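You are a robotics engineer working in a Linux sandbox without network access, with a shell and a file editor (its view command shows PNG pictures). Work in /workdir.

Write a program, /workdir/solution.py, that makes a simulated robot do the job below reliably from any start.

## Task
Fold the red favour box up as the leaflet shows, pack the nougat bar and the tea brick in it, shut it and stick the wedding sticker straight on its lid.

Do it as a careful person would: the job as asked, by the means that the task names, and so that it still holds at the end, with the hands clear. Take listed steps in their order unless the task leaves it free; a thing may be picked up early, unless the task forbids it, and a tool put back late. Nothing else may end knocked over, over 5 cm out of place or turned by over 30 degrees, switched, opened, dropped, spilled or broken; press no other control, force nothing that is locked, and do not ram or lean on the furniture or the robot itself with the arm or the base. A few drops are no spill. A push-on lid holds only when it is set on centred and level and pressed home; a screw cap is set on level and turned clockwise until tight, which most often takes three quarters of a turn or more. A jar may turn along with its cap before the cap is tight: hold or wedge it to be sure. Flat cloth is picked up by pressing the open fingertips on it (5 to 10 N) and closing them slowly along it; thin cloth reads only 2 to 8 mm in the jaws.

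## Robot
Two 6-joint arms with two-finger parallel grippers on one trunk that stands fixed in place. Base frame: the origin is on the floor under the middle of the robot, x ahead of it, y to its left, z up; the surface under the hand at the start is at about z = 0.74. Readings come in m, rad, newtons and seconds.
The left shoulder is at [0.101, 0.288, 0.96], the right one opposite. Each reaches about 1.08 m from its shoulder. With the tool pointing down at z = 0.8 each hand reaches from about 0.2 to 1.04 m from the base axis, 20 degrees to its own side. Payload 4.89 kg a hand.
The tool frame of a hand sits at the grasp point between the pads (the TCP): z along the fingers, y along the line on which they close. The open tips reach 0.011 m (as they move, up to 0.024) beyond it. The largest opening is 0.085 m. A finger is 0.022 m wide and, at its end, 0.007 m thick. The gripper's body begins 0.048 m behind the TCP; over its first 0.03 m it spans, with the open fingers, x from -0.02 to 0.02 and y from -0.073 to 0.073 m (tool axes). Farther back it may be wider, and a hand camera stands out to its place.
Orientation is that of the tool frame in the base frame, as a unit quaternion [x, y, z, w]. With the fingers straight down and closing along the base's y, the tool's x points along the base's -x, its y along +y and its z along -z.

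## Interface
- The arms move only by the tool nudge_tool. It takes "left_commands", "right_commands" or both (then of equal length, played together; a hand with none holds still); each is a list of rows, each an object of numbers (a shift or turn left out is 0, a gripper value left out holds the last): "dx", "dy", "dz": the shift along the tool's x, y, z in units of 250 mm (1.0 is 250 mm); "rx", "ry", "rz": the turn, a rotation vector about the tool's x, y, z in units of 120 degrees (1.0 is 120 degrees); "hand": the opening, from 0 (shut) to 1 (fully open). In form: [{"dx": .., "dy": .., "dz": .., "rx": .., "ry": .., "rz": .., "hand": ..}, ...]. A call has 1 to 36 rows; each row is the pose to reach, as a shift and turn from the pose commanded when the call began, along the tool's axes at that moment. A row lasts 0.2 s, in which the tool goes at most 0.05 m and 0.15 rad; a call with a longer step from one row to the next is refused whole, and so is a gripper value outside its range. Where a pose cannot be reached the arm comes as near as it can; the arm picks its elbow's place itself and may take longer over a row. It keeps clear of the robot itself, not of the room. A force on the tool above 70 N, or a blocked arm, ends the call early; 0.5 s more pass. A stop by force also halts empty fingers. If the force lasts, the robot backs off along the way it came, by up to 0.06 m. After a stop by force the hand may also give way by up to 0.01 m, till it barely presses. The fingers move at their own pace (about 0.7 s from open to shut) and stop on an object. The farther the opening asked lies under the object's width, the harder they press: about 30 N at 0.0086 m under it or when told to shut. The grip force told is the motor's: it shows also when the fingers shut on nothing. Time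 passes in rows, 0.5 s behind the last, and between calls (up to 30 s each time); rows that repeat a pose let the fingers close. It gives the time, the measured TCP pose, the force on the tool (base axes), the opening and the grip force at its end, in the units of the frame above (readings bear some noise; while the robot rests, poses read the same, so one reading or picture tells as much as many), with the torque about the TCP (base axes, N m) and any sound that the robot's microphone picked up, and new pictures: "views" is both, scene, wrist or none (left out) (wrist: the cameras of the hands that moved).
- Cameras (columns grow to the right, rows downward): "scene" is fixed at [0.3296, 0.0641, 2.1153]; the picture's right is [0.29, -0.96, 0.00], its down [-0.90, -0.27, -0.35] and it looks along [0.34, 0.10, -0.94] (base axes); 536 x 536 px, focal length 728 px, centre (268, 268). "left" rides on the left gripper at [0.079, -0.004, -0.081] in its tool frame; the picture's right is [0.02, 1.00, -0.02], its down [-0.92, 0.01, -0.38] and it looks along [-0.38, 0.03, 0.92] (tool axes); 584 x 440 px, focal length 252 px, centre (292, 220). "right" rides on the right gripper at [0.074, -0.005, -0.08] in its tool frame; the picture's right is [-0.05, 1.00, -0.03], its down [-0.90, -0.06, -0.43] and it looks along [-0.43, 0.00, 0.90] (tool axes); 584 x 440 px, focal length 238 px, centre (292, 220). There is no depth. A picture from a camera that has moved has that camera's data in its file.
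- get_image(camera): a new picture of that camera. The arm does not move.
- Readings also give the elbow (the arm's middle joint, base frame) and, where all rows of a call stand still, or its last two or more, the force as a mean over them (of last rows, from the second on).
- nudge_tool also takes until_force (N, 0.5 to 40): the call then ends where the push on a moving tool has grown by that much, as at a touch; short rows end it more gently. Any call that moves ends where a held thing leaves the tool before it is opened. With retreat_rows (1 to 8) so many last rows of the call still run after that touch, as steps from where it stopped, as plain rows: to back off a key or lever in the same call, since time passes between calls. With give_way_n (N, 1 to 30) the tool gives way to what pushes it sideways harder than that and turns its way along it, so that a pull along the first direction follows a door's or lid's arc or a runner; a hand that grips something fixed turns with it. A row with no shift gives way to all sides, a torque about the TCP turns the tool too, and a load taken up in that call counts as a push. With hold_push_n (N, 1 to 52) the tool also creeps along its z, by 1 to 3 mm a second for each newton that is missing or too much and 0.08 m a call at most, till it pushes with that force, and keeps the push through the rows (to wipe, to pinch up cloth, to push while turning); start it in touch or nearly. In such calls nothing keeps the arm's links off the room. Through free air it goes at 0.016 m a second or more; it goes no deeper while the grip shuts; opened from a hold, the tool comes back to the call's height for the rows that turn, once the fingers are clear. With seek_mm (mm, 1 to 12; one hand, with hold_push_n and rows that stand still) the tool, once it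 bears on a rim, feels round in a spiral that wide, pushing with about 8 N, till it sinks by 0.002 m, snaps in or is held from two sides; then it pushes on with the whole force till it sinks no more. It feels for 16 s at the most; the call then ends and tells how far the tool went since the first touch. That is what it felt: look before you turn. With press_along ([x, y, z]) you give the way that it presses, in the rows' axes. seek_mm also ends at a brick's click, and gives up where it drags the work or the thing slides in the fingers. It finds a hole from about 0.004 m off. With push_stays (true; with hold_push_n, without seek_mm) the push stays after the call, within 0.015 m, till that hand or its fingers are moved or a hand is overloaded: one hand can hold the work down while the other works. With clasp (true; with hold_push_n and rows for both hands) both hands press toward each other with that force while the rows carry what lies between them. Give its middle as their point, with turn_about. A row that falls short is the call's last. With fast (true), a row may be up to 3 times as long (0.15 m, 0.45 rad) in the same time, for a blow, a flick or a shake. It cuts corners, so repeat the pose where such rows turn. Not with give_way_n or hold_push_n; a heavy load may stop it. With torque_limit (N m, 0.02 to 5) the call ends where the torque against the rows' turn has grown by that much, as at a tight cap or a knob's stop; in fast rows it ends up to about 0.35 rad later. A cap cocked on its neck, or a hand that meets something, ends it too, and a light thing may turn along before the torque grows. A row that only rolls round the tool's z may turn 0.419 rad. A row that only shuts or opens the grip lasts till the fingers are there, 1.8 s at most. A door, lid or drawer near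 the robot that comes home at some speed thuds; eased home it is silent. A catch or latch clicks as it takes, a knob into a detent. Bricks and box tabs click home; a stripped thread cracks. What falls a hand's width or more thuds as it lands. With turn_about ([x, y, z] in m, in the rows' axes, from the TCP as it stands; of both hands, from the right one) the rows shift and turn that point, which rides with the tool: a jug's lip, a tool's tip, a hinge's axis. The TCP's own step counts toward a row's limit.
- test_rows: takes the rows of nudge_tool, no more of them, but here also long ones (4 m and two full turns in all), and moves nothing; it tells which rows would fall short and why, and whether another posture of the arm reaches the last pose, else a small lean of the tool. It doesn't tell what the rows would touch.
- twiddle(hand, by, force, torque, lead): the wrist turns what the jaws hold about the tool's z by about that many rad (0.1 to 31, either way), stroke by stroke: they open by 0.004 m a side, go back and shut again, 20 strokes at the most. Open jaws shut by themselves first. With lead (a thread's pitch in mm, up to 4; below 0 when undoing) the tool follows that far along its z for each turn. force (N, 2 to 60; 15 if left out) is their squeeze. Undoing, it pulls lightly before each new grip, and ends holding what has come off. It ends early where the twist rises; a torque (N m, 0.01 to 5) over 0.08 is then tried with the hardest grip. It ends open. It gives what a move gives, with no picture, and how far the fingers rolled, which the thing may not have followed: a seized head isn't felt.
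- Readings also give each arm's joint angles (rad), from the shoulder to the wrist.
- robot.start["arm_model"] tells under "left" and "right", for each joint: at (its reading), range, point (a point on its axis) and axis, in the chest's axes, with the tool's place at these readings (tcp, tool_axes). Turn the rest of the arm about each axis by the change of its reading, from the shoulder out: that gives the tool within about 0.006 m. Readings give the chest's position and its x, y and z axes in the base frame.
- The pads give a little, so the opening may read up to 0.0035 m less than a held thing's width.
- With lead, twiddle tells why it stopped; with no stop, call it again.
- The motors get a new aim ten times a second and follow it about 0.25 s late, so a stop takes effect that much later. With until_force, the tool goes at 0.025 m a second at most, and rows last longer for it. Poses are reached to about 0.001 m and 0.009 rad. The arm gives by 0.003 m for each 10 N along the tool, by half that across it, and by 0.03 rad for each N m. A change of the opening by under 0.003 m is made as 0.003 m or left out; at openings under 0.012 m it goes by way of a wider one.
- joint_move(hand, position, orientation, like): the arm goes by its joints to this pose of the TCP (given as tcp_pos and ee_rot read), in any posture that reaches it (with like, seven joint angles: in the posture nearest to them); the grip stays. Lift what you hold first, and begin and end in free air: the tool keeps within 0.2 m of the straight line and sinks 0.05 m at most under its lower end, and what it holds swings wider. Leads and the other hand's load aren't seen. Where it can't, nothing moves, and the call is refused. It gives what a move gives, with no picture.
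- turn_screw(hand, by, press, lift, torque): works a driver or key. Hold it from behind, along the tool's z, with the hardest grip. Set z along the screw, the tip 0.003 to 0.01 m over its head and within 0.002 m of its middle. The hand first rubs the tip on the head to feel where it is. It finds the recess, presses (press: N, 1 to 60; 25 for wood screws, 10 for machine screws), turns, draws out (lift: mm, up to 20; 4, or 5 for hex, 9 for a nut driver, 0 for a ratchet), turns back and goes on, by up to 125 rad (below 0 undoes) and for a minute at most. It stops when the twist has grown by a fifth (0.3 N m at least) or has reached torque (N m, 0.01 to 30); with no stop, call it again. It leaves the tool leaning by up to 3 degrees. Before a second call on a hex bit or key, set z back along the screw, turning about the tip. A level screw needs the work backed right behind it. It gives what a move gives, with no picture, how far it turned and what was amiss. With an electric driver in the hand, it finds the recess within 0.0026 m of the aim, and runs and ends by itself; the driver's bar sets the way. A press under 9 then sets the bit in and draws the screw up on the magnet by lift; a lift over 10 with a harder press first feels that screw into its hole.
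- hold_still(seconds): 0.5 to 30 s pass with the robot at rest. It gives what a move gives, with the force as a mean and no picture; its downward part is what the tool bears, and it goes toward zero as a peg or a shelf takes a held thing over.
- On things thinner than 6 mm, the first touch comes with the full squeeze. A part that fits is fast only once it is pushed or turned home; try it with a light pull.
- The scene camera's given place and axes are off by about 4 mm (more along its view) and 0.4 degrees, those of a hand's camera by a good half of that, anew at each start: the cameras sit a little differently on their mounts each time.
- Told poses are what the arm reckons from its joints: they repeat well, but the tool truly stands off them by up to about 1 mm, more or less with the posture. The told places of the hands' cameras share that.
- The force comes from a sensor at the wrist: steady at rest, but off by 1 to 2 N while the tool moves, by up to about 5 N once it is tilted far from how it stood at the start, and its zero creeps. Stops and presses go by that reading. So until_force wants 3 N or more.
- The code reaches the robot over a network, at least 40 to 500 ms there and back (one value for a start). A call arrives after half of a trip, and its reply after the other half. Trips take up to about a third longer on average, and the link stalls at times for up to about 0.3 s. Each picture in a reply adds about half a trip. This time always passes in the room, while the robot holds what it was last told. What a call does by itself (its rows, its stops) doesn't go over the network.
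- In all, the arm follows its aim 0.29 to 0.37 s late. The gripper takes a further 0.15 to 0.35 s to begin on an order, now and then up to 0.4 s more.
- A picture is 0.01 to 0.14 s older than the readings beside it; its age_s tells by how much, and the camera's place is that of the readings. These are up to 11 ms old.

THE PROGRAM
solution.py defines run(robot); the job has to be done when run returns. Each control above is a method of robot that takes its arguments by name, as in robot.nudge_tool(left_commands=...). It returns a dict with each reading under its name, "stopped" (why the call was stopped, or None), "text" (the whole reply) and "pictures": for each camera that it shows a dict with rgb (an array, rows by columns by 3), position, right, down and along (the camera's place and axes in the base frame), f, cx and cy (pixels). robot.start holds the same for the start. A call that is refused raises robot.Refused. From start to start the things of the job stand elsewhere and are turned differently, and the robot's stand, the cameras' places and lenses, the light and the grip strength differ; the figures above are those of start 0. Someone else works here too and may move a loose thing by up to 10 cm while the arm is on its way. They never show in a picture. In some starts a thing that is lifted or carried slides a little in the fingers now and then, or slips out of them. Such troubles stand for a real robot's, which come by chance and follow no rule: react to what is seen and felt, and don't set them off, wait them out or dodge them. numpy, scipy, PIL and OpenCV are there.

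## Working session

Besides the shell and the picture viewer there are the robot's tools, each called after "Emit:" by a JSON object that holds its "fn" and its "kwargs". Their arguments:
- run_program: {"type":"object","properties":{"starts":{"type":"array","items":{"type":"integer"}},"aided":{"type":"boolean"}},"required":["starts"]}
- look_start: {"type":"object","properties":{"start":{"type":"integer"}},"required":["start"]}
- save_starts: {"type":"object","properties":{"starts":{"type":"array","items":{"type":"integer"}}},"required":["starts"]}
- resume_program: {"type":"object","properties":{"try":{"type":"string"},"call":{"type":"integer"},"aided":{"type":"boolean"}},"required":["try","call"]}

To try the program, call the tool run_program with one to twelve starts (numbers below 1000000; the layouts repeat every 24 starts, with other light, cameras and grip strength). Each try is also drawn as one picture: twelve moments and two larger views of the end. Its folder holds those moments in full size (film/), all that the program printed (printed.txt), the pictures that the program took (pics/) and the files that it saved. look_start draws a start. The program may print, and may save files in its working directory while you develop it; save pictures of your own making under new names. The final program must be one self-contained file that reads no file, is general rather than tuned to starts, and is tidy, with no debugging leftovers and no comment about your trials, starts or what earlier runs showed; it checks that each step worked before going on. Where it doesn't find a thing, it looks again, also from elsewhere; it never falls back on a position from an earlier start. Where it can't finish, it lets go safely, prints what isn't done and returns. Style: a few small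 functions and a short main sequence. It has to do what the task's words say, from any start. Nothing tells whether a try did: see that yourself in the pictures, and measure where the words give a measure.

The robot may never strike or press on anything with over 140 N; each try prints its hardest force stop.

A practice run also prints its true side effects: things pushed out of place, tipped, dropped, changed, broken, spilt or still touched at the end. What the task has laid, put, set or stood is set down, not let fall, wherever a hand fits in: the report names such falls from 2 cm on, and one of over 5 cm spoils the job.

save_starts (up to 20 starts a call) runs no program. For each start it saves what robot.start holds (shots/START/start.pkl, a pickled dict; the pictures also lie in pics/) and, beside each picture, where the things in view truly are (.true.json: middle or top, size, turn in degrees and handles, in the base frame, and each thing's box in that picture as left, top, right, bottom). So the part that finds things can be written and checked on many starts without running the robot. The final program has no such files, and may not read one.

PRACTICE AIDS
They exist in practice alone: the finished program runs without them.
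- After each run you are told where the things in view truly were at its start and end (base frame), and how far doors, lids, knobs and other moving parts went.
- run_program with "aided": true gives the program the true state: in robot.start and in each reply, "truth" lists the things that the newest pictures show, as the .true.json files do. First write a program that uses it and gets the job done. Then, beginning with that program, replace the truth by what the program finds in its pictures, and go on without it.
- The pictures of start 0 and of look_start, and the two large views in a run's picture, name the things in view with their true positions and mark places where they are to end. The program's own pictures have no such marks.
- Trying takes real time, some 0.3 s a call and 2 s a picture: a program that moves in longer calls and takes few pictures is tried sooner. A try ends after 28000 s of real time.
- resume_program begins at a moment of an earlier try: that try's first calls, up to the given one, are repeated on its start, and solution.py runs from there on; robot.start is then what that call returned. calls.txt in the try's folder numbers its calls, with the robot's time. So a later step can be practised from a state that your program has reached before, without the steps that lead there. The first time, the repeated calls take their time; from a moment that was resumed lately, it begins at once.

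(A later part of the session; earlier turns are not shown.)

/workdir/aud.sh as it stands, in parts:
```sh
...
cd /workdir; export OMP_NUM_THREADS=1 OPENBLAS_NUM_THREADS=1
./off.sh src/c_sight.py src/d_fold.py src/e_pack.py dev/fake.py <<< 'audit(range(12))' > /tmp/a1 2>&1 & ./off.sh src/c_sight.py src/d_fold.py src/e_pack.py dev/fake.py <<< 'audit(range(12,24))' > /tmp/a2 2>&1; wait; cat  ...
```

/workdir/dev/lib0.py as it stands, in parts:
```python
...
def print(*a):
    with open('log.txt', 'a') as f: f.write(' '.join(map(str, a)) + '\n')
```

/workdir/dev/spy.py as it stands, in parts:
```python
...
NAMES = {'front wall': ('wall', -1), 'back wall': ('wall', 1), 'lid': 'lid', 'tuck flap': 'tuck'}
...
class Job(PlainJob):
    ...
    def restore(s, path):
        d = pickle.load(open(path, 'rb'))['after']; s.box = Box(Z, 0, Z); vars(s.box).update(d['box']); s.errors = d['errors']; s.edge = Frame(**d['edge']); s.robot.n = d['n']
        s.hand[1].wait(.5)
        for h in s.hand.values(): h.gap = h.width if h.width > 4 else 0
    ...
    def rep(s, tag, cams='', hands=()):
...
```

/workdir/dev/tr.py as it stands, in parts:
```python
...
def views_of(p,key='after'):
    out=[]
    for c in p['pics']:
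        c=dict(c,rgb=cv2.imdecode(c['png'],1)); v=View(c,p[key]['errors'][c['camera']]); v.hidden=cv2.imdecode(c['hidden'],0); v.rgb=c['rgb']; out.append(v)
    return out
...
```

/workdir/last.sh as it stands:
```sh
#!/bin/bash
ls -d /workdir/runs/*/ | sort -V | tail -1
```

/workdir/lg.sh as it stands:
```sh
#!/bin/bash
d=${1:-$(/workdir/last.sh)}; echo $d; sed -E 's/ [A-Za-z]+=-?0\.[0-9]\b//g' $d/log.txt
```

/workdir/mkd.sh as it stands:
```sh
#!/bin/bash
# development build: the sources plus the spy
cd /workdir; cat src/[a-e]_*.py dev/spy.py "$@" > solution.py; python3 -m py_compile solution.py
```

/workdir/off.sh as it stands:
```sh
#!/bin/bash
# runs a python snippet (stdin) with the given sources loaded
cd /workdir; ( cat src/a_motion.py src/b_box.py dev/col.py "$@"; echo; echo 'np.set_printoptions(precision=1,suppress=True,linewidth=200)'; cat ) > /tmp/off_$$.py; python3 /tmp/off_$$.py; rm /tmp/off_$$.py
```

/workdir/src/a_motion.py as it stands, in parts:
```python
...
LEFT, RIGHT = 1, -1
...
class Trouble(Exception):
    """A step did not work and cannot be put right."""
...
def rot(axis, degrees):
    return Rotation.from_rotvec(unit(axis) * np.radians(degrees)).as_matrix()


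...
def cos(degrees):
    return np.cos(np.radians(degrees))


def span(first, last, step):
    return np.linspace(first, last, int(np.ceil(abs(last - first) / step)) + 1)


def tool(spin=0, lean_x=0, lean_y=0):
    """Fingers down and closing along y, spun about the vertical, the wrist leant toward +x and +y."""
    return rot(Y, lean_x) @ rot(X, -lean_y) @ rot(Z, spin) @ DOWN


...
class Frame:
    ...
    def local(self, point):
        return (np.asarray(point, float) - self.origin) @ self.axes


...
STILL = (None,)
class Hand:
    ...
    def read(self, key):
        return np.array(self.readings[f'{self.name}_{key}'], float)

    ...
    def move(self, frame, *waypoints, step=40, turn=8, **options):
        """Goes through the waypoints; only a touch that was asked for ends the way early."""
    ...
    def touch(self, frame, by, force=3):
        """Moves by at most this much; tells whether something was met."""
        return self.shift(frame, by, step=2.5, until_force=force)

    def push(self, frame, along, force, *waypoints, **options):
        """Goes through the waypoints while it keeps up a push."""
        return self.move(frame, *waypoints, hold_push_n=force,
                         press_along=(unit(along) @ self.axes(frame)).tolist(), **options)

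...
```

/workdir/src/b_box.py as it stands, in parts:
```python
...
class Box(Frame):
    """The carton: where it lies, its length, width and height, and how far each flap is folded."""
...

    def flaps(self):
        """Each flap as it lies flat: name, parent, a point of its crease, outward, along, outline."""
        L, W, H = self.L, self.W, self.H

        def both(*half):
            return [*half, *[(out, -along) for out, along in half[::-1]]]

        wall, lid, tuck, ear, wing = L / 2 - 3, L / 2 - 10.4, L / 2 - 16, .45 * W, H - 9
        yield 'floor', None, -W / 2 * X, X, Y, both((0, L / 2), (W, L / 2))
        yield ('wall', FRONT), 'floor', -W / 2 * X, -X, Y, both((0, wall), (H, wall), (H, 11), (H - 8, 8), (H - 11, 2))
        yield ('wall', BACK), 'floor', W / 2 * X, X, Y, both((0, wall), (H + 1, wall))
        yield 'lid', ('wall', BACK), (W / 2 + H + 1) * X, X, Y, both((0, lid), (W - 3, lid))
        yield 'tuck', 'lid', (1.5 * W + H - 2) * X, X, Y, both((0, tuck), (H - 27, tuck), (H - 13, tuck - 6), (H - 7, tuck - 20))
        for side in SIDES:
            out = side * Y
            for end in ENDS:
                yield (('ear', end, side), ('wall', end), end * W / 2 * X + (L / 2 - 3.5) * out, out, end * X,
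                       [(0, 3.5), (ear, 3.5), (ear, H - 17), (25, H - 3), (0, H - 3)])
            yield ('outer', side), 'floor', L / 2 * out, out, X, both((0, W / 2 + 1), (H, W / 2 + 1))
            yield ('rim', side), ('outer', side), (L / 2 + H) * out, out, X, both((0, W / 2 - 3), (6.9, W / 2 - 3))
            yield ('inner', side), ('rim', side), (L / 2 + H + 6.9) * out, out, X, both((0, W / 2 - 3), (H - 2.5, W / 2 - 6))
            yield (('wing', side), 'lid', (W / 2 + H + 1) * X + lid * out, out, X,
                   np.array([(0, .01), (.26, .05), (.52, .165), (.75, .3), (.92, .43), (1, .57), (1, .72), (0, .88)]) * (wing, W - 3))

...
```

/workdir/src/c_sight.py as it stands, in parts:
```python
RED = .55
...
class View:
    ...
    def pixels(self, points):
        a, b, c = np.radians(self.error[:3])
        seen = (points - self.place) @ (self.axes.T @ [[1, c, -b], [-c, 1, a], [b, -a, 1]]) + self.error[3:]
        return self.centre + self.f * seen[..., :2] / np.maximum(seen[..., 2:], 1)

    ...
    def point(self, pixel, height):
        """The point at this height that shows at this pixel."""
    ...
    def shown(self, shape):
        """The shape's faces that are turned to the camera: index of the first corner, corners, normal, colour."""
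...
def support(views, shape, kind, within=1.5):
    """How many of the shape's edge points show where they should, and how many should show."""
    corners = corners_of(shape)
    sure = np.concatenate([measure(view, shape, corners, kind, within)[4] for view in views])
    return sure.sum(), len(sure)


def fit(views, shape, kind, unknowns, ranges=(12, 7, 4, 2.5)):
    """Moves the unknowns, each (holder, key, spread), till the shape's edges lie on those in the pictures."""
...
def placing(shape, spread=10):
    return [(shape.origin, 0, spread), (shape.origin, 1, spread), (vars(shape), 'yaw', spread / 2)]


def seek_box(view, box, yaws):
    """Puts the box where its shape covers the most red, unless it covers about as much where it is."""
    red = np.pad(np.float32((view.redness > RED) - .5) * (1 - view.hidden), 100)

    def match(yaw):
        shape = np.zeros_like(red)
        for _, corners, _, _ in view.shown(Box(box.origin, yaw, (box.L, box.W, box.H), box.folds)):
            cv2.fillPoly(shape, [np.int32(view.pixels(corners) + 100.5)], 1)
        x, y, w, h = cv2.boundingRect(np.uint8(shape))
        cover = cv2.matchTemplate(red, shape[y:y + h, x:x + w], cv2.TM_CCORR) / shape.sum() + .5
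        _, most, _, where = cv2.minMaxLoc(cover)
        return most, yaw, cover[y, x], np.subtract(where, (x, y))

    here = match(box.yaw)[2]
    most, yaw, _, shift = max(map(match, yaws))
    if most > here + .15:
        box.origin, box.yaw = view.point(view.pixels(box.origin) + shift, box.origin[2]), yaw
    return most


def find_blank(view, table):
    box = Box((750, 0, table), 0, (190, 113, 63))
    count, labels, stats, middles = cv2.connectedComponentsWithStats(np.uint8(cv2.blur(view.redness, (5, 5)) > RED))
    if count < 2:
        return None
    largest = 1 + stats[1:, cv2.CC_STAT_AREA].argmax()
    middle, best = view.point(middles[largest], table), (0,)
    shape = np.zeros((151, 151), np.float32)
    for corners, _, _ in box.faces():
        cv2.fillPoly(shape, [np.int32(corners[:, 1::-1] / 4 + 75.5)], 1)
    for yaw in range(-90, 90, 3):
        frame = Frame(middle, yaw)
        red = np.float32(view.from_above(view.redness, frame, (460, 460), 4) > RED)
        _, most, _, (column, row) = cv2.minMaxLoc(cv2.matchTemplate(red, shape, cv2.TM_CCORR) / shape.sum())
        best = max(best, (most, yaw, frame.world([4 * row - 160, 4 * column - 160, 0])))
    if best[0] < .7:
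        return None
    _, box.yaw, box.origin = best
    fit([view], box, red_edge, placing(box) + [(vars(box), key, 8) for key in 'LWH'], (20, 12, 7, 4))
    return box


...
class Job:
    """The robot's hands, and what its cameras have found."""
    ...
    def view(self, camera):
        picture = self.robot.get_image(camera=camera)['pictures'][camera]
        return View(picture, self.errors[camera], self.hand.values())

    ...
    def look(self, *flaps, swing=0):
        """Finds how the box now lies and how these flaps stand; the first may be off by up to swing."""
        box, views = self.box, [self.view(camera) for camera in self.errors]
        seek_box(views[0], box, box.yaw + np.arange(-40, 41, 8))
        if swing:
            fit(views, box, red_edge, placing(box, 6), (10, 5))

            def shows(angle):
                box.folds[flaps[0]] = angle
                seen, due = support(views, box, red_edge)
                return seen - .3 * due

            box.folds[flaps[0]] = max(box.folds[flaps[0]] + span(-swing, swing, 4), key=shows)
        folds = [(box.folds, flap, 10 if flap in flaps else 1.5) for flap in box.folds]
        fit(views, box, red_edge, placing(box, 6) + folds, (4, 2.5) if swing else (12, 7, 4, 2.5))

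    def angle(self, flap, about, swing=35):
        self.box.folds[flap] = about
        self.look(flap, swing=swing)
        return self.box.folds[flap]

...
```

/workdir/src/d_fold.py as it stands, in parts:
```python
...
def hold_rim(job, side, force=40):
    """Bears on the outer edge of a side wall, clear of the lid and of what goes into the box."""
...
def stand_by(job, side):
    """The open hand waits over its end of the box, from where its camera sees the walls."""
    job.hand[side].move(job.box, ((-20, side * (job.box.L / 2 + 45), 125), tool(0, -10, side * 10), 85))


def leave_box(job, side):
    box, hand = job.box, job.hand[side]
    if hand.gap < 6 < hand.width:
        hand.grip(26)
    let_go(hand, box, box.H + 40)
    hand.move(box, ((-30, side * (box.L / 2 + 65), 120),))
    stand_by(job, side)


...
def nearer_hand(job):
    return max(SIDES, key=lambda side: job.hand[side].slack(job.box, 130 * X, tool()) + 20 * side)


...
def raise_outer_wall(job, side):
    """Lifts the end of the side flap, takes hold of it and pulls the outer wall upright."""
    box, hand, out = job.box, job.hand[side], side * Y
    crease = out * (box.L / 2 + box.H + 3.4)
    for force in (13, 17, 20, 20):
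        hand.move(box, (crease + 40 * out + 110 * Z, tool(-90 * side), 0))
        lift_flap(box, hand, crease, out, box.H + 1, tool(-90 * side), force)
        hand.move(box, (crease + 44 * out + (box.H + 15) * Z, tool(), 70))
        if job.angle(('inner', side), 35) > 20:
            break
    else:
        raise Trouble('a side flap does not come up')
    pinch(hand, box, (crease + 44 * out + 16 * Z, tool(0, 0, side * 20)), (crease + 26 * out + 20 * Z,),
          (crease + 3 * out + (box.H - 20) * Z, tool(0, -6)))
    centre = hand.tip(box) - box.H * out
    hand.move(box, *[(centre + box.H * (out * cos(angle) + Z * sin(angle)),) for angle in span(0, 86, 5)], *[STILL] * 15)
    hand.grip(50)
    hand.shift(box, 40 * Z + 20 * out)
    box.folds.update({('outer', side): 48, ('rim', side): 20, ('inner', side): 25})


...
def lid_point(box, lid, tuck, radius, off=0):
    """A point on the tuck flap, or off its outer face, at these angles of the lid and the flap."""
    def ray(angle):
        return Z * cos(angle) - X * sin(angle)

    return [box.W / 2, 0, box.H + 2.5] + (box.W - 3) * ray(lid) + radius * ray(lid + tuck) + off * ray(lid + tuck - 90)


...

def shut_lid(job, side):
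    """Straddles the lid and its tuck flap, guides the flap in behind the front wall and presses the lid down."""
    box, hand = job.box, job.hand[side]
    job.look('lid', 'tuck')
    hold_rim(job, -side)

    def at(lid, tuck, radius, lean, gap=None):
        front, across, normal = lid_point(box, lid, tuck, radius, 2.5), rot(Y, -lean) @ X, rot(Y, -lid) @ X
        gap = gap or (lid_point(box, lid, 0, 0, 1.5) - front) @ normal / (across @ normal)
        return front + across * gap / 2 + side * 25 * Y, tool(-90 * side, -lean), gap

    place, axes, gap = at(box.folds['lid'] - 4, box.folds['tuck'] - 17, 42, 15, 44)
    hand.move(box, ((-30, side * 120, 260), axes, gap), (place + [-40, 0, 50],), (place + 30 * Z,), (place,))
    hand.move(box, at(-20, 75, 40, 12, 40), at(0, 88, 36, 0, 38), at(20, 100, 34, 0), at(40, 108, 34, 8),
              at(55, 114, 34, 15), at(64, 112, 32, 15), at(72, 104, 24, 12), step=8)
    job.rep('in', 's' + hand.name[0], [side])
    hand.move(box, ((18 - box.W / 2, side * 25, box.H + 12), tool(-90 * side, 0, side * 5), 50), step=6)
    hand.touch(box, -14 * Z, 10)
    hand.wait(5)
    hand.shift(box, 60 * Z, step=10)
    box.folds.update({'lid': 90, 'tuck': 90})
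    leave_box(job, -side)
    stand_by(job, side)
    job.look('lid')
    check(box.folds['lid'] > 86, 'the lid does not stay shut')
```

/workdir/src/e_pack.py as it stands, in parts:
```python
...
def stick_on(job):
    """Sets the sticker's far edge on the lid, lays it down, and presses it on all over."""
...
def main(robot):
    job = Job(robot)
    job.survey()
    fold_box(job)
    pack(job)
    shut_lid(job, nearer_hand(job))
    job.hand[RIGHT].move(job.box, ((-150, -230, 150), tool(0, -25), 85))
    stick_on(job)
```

```bash
cd /workdir && ./lg.sh
```

```text
/workdir/runs/049_start8/
#354 fold_tuck_flap err 0.4,-1.7/-0.1 lid=-33 tuck=60 | B=90 F=90 Lfe=90 Li=100 Lo=90 Lt=79 Lw=90 Rbe=90 Rfe=90 Ri=87 Ro=90 Rt=94 Rw=91
#361 pack mv -10,-75/-2 err 0.1,-1.8/-0.1 | lid=-33 tuck=62
 #375 carried -36,217,37 f-1,-0,-1 g40 n -35,218,41/0/0 
 #377 over -30,-0,96 f-0,-0,-0 g40 n -29,1,100/0/1 
 #380 down 0,0,10 f1,-1,0 g40 n 1,2,13/0/1 
#384 bar near nou err [ 3.4 -0.7 -0.4] -0.0
  in box [ 0. -2.]
#391 bar near nou err [ 3.9 -0.  -0.4] -0.1
  in box [28. -0.]
#398 bar near nou err [ 3.5  0.1 -0.4] 0.0
  in box [29. -0.]
#403 bar near tea err [ 1.7 -1.1 -0.4] -0.9
 #409 carried -35,215,38 f-0,-0,-1 g42 box 1,3,1/-0/0 t -34,217,40/0/0 
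 #411 over -31,0,97 f-2,0,-1 g42 box 1,3,1/0/0 n 28,3,13/3/0 t -30,3,98/0/9 
 #414 down -13,-0,25 f-1,-0,0 g42 box 1,3,1/-0/0 n 30,3,13/2/0 t -13,2,27/0/8 
#418 bar near nou err [ 3.1 -0.1 -0.4] -0.3
#418 bar near tea err [ 1.9  2.7 -0.4] -3.8
  in box [30.  0.] [-13.   1.]
#426 shut_lid err 0.1,-2.4/0.0 lid=-33(-33) tuck=60 | Lbe=90
 #435 in -22,24,94 f5,-1,19 g54 box -0,2,1/-0/0 n 29,4,13/2/0 t -16,2,13/0/0 lid=57 tuck=103
#447 shut_lid mv 14,-6/-9 err -0.7,-36.3/1.0!! lid=93(44)!! | tuck=73
EXC Trouble('the lid does not stay shut') ['shut_lid:1200', 'check:24']
```

```bash
cd /workdir && sed -n '/^#35[5-9]/,/^#364/p;/^#38[5-9]/p;/^#41[2-6]/p;/^#427/,$p' runs/049_start8/trace.txt; ./off.sh src/c_sight.py dev/tr.py <<'E'
ims=[]
for f,k in (('0361_look',0),('0384_barnear',0),('0418_barnear',0),('0435_rep',0),('0435_rep',1),('0447_look',0)):
    p=pickle.load(open(f'runs/049_start8/{f}.pkl','rb')); v=views_of(p)[k]; im=v.rgb[...,::-1].copy()
    if im.shape[0]==536: im=cv2.resize(im[190:410,180:472],None,fx=2,fy=2,interpolation=cv2.INTER_CUBIC)
    ims.append(im)
cv2.imwrite('v/a.png',np.vstack([np.hstack(ims[:3]),np.hstack(ims[3:])]))
E
```

```text
#355 let_go:714 r:-23,-84,68.3 f-1,1,-1 g9.6 
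#356 let_go:715 r:-23,-84,106.4 f-0,1,-1 g9.6 
#357 leave_box:759 r:-30,-156,120.5 f-0,1,-0 g9.6 
#358 stand_by:751 r:-21,-136,125.3 f-1,0,1 g84.8 
#362 hold_rim:744 r:-14,-95,78.2 f-1,-0,1 g43.9 
#363 hold_rim:745 r:-13,-95,66.2 f-1,0,1 g43.9 T
#364 hold_rim:746 r:-13,-94,65.6 f-2,-2,15 g45.1 
#385 slide_bar:1257 l:-11,-2,45.0 f-1,0,0 g0.0 
#386 slide_bar:1258 l:-11,-2,23.3 f-1,-1,1 g0.0 T
#387 slide_bar:1259 l:-10,-2,23.0 f-2,0,6 g0.0 
#388 slide_bar:1260 l:25,0,23.5 f-2,-1,5 g0.0 
#389 slide_bar:1261 l:-19,-0,85.6 f1,-1,0 g0.0 
#412 set_bar_down:1239 l:-13,0,84.8 f-1,-0,-1 g42.0 
#413 set_bar_down:1240 l:-13,-0,25.5 f-1,-0,0 g42.0 T
#415 set_bar_down:1242 l:-14,0,27.2 f-2,-1,3 g49.2 
#416 set_bar_down:1243 l:-25,-0,96.1 f-1,-0,-0 g49.2 
#427 hold_rim:744 r:-14,-95,78.4 f-1,1,1 g43.7 
#428 hold_rim:745 r:-14,-96,65.8 f-1,0,1 g43.7 T
#429 hold_rim:746 r:-13,-94,64.2 f-7,-7,37 g48.4 
#430 hold_rim:746 r:-13,-94,64.4 f-6,-8,40 g48.0 
#431 hold_rim:746 r:-14,-94,64.2 f-5,-7,40 g48.0 
#432 shut_lid:1188 l:136,25,201.9 f1,-0,1 g43.9 
#433 shut_lid:1189 l:-22,24,93.8 f5,-1,19 g54.0 
#436 shut_lid:1192 l:-27,24,97.1 f14,1,52 g58.3 
#437 shut_lid:1193 l:-24,25,90.8 f-2,2,2 g54.8 T
#439 shut_lid:1195 l:-23,24,150.6 f-1,-1,-0 g49.6 
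#440 let_go:714 r:-16,-89,51.0 f-1,1,0 g43.7 
#441 let_go:715 r:-17,-89,107.0 f-1,1,0 g43.7 
#442 leave_box:759 r:-31,-155,120.3 f-1,0,0 g43.7 
#443 stand_by:751 r:-19,-135,125.3 f-1,1,0 g85.2 
#444 stand_by:751 l:-20,135,124.9 f-1,-1,1 g85.2 
```

View /workdir/v/a.png

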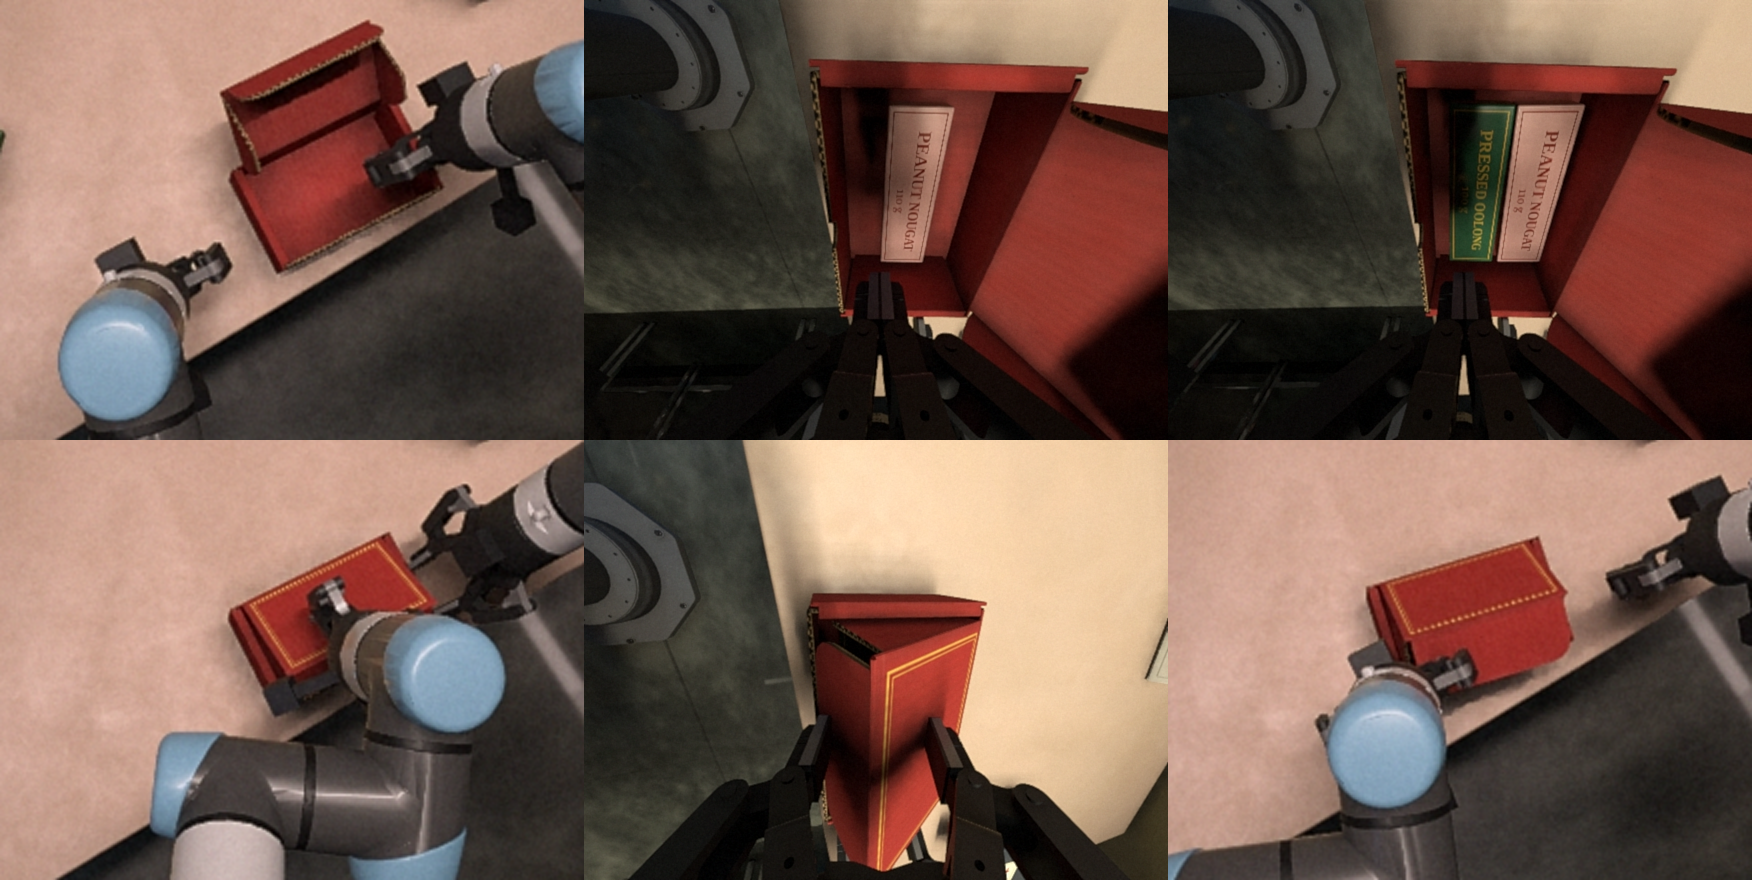

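```bash
cd /workdir && python3 - <<'E'
p='src/d_fold.py'; s=open(p).read()
s=s.replace("    if hand.gap < 6 < hand.width:\n","    if 2 < hand.width < 14:\n")
s=s.replace("{('outer', side): 48, ('rim', side): 20, ('inner', side): 25}","{('outer', side): 48, ('rim', side): 2, ('inner', side): 34}")
a=s.index("def shut_lid")
s=s[:a]+'''def tuck_lid_in(job, side):
    """Straddles the lid and its tuck flap, guides the flap in behind the front wall and presses the lid down."""
    box, hand = job.box, job.hand[side]

    def at(lid, tuck):
        radius = min(box.H - 24, (box.W - 3) * cos(lid) - 7)
        lean = np.interp(lid, [-30, 0, 20, 54, 64, 75], [15, 0, 0, 20, 20, 12])
        front, across, normal = lid_point(box, lid, tuck, radius, 2.5), rot(Y, -lean) @ X, rot(Y, -lid) @ X
        gap = (lid_point(box, lid, 0, 0, 1.5) - front) @ normal / (across @ normal) if lid > 0 else radius + 2
        return front + across * gap / 2 + side * 25 * Y, tool(-90 * side, -lean), gap

    place, axes, gap = at(box.folds['lid'] - 4, box.folds['tuck'] - 17)
    hand.move(box, ((-30, side * 120, 260), axes, gap), (place + [-20, 0, 55],), (place + 30 * Z,), (place,))
    way = [(-20, 75), (0, 88), (20, 102), (32, 110), (44, 118)]
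    hand.move(box, *[at(lid, tuck) for lid, tuck in way if lid > box.folds['lid'] - 4], at(50, 120), step=8)
    job.rep('above', 's' + hand.name[0], [side])
    if not hand.move(box, at(57, 120), at(63, 117), at(69, 111), at(75, 104), step=4, until_force=15):
        job.rep('in', 's' + hand.name[0], [side])
        hand.move(box, ((18 - box.W / 2, side * 25, box.H + 12), tool(-90 * side, 0, side * 5), 50), step=4, until_force=30)
        hand.touch(box, -14 * Z, 10)
        hand.push(box, -Z, 15, *[STILL] * 25)
        job.rep('closed', 's' + hand.name[0], [side])
    hand.shift(box, 85 * Z, step=10)


def shut_lid(job):
    box, side = job.box, nearer_hand(job)
    for _ in range(3):
        job.look('lid', 'tuck')
        hold_rim(job, -side)
        tuck_lid_in(job, side)
        stand_by(job, side)
        leave_box(job, -side)
        box.folds['tuck'] = 80
        if job.angle('lid', 65, 28) > 86:
            return box.folds.update(lid=90, tuck=90)
    raise Trouble('the lid does not stay shut')
'''
open(p,'w').write(s)
p='src/e_pack.py'; s=open(p).read()
s=s.replace("shut_lid(job, nearer_hand(job))","shut_lid(job)")
open(p,'w').write(s)

p='src/c_sight.py'; s=open(p).read()
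a=s.index("def seek_box"); b=s.index("def find_blank")
s=s[:a]+'''def seek_box(view, box):
    """A copy of the box, put where its shape covers the most red."""
    red = np.pad(np.float32((view.redness > RED) - .5) * (1 - view.hidden), 100)

    def match(yaw):
        shape = np.zeros_like(red)
        for _, corners, _, _ in view.shown(box.placed(box.origin, yaw)):
            cv2.fillPoly(shape, [np.int32(view.pixels(corners) + 100.5)], 1)
        x, y, w, h = cv2.boundingRect(np.uint8(shape))
        _, most, _, where = cv2.minMaxLoc(cv2.matchTemplate(red, shape[y:y + h, x:x + w], cv2.TM_CCORR))
        return most, yaw, np.subtract(where, (x, y))

    _, yaw, shift = max(map(match, box.yaw + np.arange(-40, 41, 5)))
    return box.placed(view.point(view.pixels(box.origin) + shift, box.origin[2]), yaw)


def settle(views, box, flaps, swing):
    """Fits the box's place and flaps to the views, and tells how well they then agree."""
    def agreement(folds=()):
        box.folds.update(folds)
        seen, due = support(views, box, red_edge)
        return seen - .3 * due

    if swing:
        fit(views, box, red_edge, placing(box, 6), (10, 5))
        box.folds.update(max(({flaps[0]: angle} for angle in box.folds[flaps[0]] + span(-swing, swing, 4)), key=agreement))
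    folds = [(box.folds, flap, 10 if flap in flaps else 1.5) for flap in box.folds]
    fit(views, box, red_edge, placing(box, 6) + folds, (4, 2.5) if swing else (12, 7, 4, 2.5))
    return agreement()


'''+s[b:]
a=s.index("        box, views = self.box, [self.view(camera)"); b=s.index("    def angle(self")
s=s[:a]+'''        views = [self.view(camera) for camera in self.errors]
        boxes = [self.box, seek_box(views[0], self.box)]
        if np.linalg.norm(boxes[1].origin - self.box.origin) < 6 and abs(boxes[1].yaw - self.box.yaw) < 6:
            del boxes[1]
        vars(self.box).update(vars(max(boxes, key=lambda box: settle(views, box, flaps, swing))))

'''+s[b:]
open(p,'w').write(s)
p='src/b_box.py'; s=open(p).read()
s=s.replace('''    def flaps(self):''','''    def placed(self, origin, yaw):
        return Box(origin, yaw, (self.L, self.W, self.H), self.folds)

    def flaps(self):''')
open(p,'w').write(s)
E
cat > dev/tl.py <<'E'
import os,time
SHORT = {v:k for k,v in NAMES.items()}
def replay(f,args=None,kw=None,folds={}):
    p=pickle.load(open(f,'rb')); V=views_of(p); j=Job.__new__(Job); j.errors=p['after']['errors']; j.box=Box(Z,0,Z); vars(j.box).update(p['before']['box']); j.box.folds.update(folds)
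    j.view=lambda c: V[['scene','left','right'].index(c)]
    args=p['args'] if args is None else args; t0=time.time(); j.look(*args,**(p['kw'] if kw is None else kw)); T=p['T']; B=j.box
    e=-B.local(np.array(T['red favour box']['centre'])*1000)[:2] if 'red favour box' in T else B.origin
    return f"{f[5:8]}/{f[-13:-9]} {e} "+' '.join(f"{B.folds[k]:.0f}({T[SHORT[k]]['now'] if SHORT[k] in T else ''})" for k in args)+f' {time.time()-t0:.0f}s',B,V,p
E
./off.sh src/c_sight.py dev/tr.py dev/tl.py <<'E'
for f in sorted(glob.glob('runs/04[89]*/*look.pkl')): print(replay(f)[0])
print(replay('runs/049_start8/0447_look.pkl',['lid'],dict(swing=28),dict(lid=65,tuck=80))[0])
print(replay('runs/044_start8/0228_look.pkl',[('outer',1)],dict(swing=20),{('outer',1):70})[0])
E
cat > dev/x.py <<'E'
def main(robot):
    job=Job(robot); job.restore('/workdir/runs/049_start8/0426_look.pkl'); first=1; box=job.box
    shut_lid(job)
    job.hand[RIGHT].move(job.box, ((-150, -230, 150), tool(0, -25), 85))
    stick_on(job)
E
./mkd.sh dev/x.py
```

```text
048/0255 [-0.  -0.4]  1s
048/0273 [ 0.3 -0.4] 38(37.9) 2s
048/0284 [-0.3  0.2] 38() 18(35.4) 1s
048/0312 [0.6 1.9] 89(89.6) 2s
048/0323 [0.6 1.6] 91(91.2) 4s
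048/0331 [-0.3  1.2]  1s
048/0344 [ 0.8 -1.8] 87(90.5) 4s
048/0353 [ 0.4 -1.6] -24() 60() 1s
048/0361 [-0.2  1.3]  1s
049/0354 [ 0.4 -1.7] -33() 60() 1s
049/0361 [ 0.1 -1.7]  1s
049/0426 [ 0.1 -2.4] -33(-32.9) 60() 1s
049/0447 [ 0.3 -1.6] 89(43.8) 1s
049/0447 [ 0.3 -1.6] 42(43.8) 4s
044/0228 [-0.8  0.7] 54(52.5) 3s
```

Emit:
{"fn": "resume_program", "kwargs": {"try": "049_start8", "call": 426, "aided": true}}

```text
start 8: the program ran to its end; ended at 1104 s after 82 calls; force stops 0; side effects: none; picture: runs/050_start8/film.png
truly, at the start (base frame, m): red favour box middle [0.718, 0.135, 0.746], turned -86.0 degrees; nougat bar middle [0.739, 0.453, 0.754], turned 14.0 degrees; red favour box inside top [0.722, 0.135, 0.747], turned -86.0 degrees; tea brick middle [0.821, 0.351, 0.754], turned -33.0 degrees; wedding sticker middle [0.871, -0.253, 0.818], turned -87.0 degrees; red favour box right inner wall middle [0.733, -0.061, 0.746], turned to 0.0 degrees (shut 90.0, open 0.0); red favour box right wall top middle [0.73, -0.025, 0.746], turned to 0.0 degrees (shut 90.0, open 0.0); red favour box right front ear middle [0.641, 0.019, 0.746], turned to -0.0 degrees (shut 90.0, open 0.0); red favour box right outer wall middle [0.728, 0.012, 0.746], turned to -0.0 degrees (shut 90.0, open 0.0); red favour box left inner wall middle [0.704, 0.331, 0.746], turned to 0.0 degrees (shut 90.0, open 0.0); red favour box left wall top middle [0.706, 0.294, 0.746], turned to 0.0 degrees (shut 90.0, open 0.0); red favour box left front ear middle [0.624, 0.238, 0.746], turned to -0.0 degrees (shut 90.0, open 0.0); red favour box right back ear middle [0.813, 0.032, 0.746], turned to 0.0 degrees (shut 90.0, open 0.0); red favour box left outer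 wall middle [0.709, 0.258, 0.746], turned to -0.0 degrees (shut 90.0, open 0.0); label feeder middle [0.916, -0.251, 0.782], turned -87.0 degrees; red favour box front wall middle [0.631, 0.128, 0.746], turned to 0.0 degrees (shut 90.0, open 0.0)
truly, at the end (base frame, m): wedding sticker middle [0.699, -0.028, 0.812], turned -84.0 degrees; red favour box left wall top middle [0.686, 0.08, 0.813], turned to 79.1 degrees (shut 90.0, open 0.0); red favour box left outer wall middle [0.685, 0.084, 0.779], turned to 89.7 degrees (shut 90.0, open 0.0); red favour box left lid wing middle [0.688, 0.072, 0.785], turned to 89.9 degrees (shut 90.0, open 0.0); red favour box left inner wall middle [0.686, 0.077, 0.781], turned to 100.2 degrees (shut 90.0, open 0.0); red favour box lid middle [0.696, -0.005, 0.81], turned to 91.5 degrees (shut 90.0, open 0.0); red favour box right wall top middle [0.705, -0.091, 0.813], turned to 92.4 degrees (shut 90.0, open 0.0); red favour box tuck flap middle [0.644, -0.011, 0.778], turned to 88.1 degrees (shut 90.0, open 0.0); red favour box front wall middle [0.641, -0.011, 0.779], turned to 89.3 degrees (shut 90.0, open 0.0); red favour box right lid wing middle [0.705, -0.083, 0.785], turned to 90.7 degrees (shut 90.0, open 0.0); red favour box right outer wall middle [0.705, -0.095, 0.779], turned to 89.6 degrees (shut 90.0, open 0.0); red favour box back wall middle [0.748, 0.0, 0.779], turned to 91.0 degrees (shut 90.0, open 0.0); red favour box right inner wall middle [0.704, -0.087, 0.779], turned to 87.0 degrees (shut 90.0, open 0.0); label feeder middle [0.916, -0.251, 0.782], turned -87.0 degrees
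truly, parts that move: red favour box right inner wall turns from 90 (shut) to 0 (open) degrees: 0 at the start, 0 to 87 on the way, 87 at the end; red favour box right wall top turns from 90 (shut) to 0 (open) degrees: 0 at the start, 0 to 93.7 on the way, 92.4 at the end; red favour box right front ear turns from 90 (shut) to 0 (open) degrees: -0 at the start, -0 to 90 on the way, 89.5 at the end; red favour box right outer wall turns from 90 (shut) to 0 (open) degrees: -0 at the start, -0 to 90.4 on the way, 89.6 at the end; red favour box left inner wall turns from 90 (shut) to 0 (open) degrees: 0 at the start, 0 to 100.2 on the way, 100.2 at the end; red favour box left wall top turns from 90 (shut) to 0 (open) degrees: 0 at the start, 0 to 79.3 on the way, 79.1 at the end; red favour box left front ear turns from 90 (shut) to 0 (open) degrees: -0 at the start, -0 to 89.5 on the way, 89.5 at the end; red favour box right back ear turns from 90 (shut) to 0 (open) degrees: 0 at the start, 0 to 0 on the way, 0 at the end
```

```bash
cd /workdir && ./lg.sh
```

```text
/workdir/runs/050_start8/
#430 shut_lid err -0.1,-2.2/-0.0 lid=-33(-33) tuck=60 | F=89 Lbe=90 Li=100 Lo=90 Lt=79 Lw=90 Rfe=90 Ri=87 Ro=90 Rt=92 Rw=91
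 #439 above -14,25,104 f-1,-1,5 g46 n 30,4,13/2/0 t -16,3,13/0/0 lid=49 tuck=116
 #442 in -25,25,81 f3,0,4 g42 n 30,4,13/1/0 t -16,3,13/0/0 Lfe=90 lid=74 tuck=102
 #447 closed -34,25,66 f4,1,15 g51 n 30,4,13/2/0 t -16,3,13/0/0 lid=91 tuck=88
#457 shut_lid mv -1,3/-0 lid=92(91) | B=91
 #464 pinched 123,-262,82 f-0,2,-0 g0 w 149,-264,82/-4/17 
#508 stick_on lid=88(92)  
DONE 238
```

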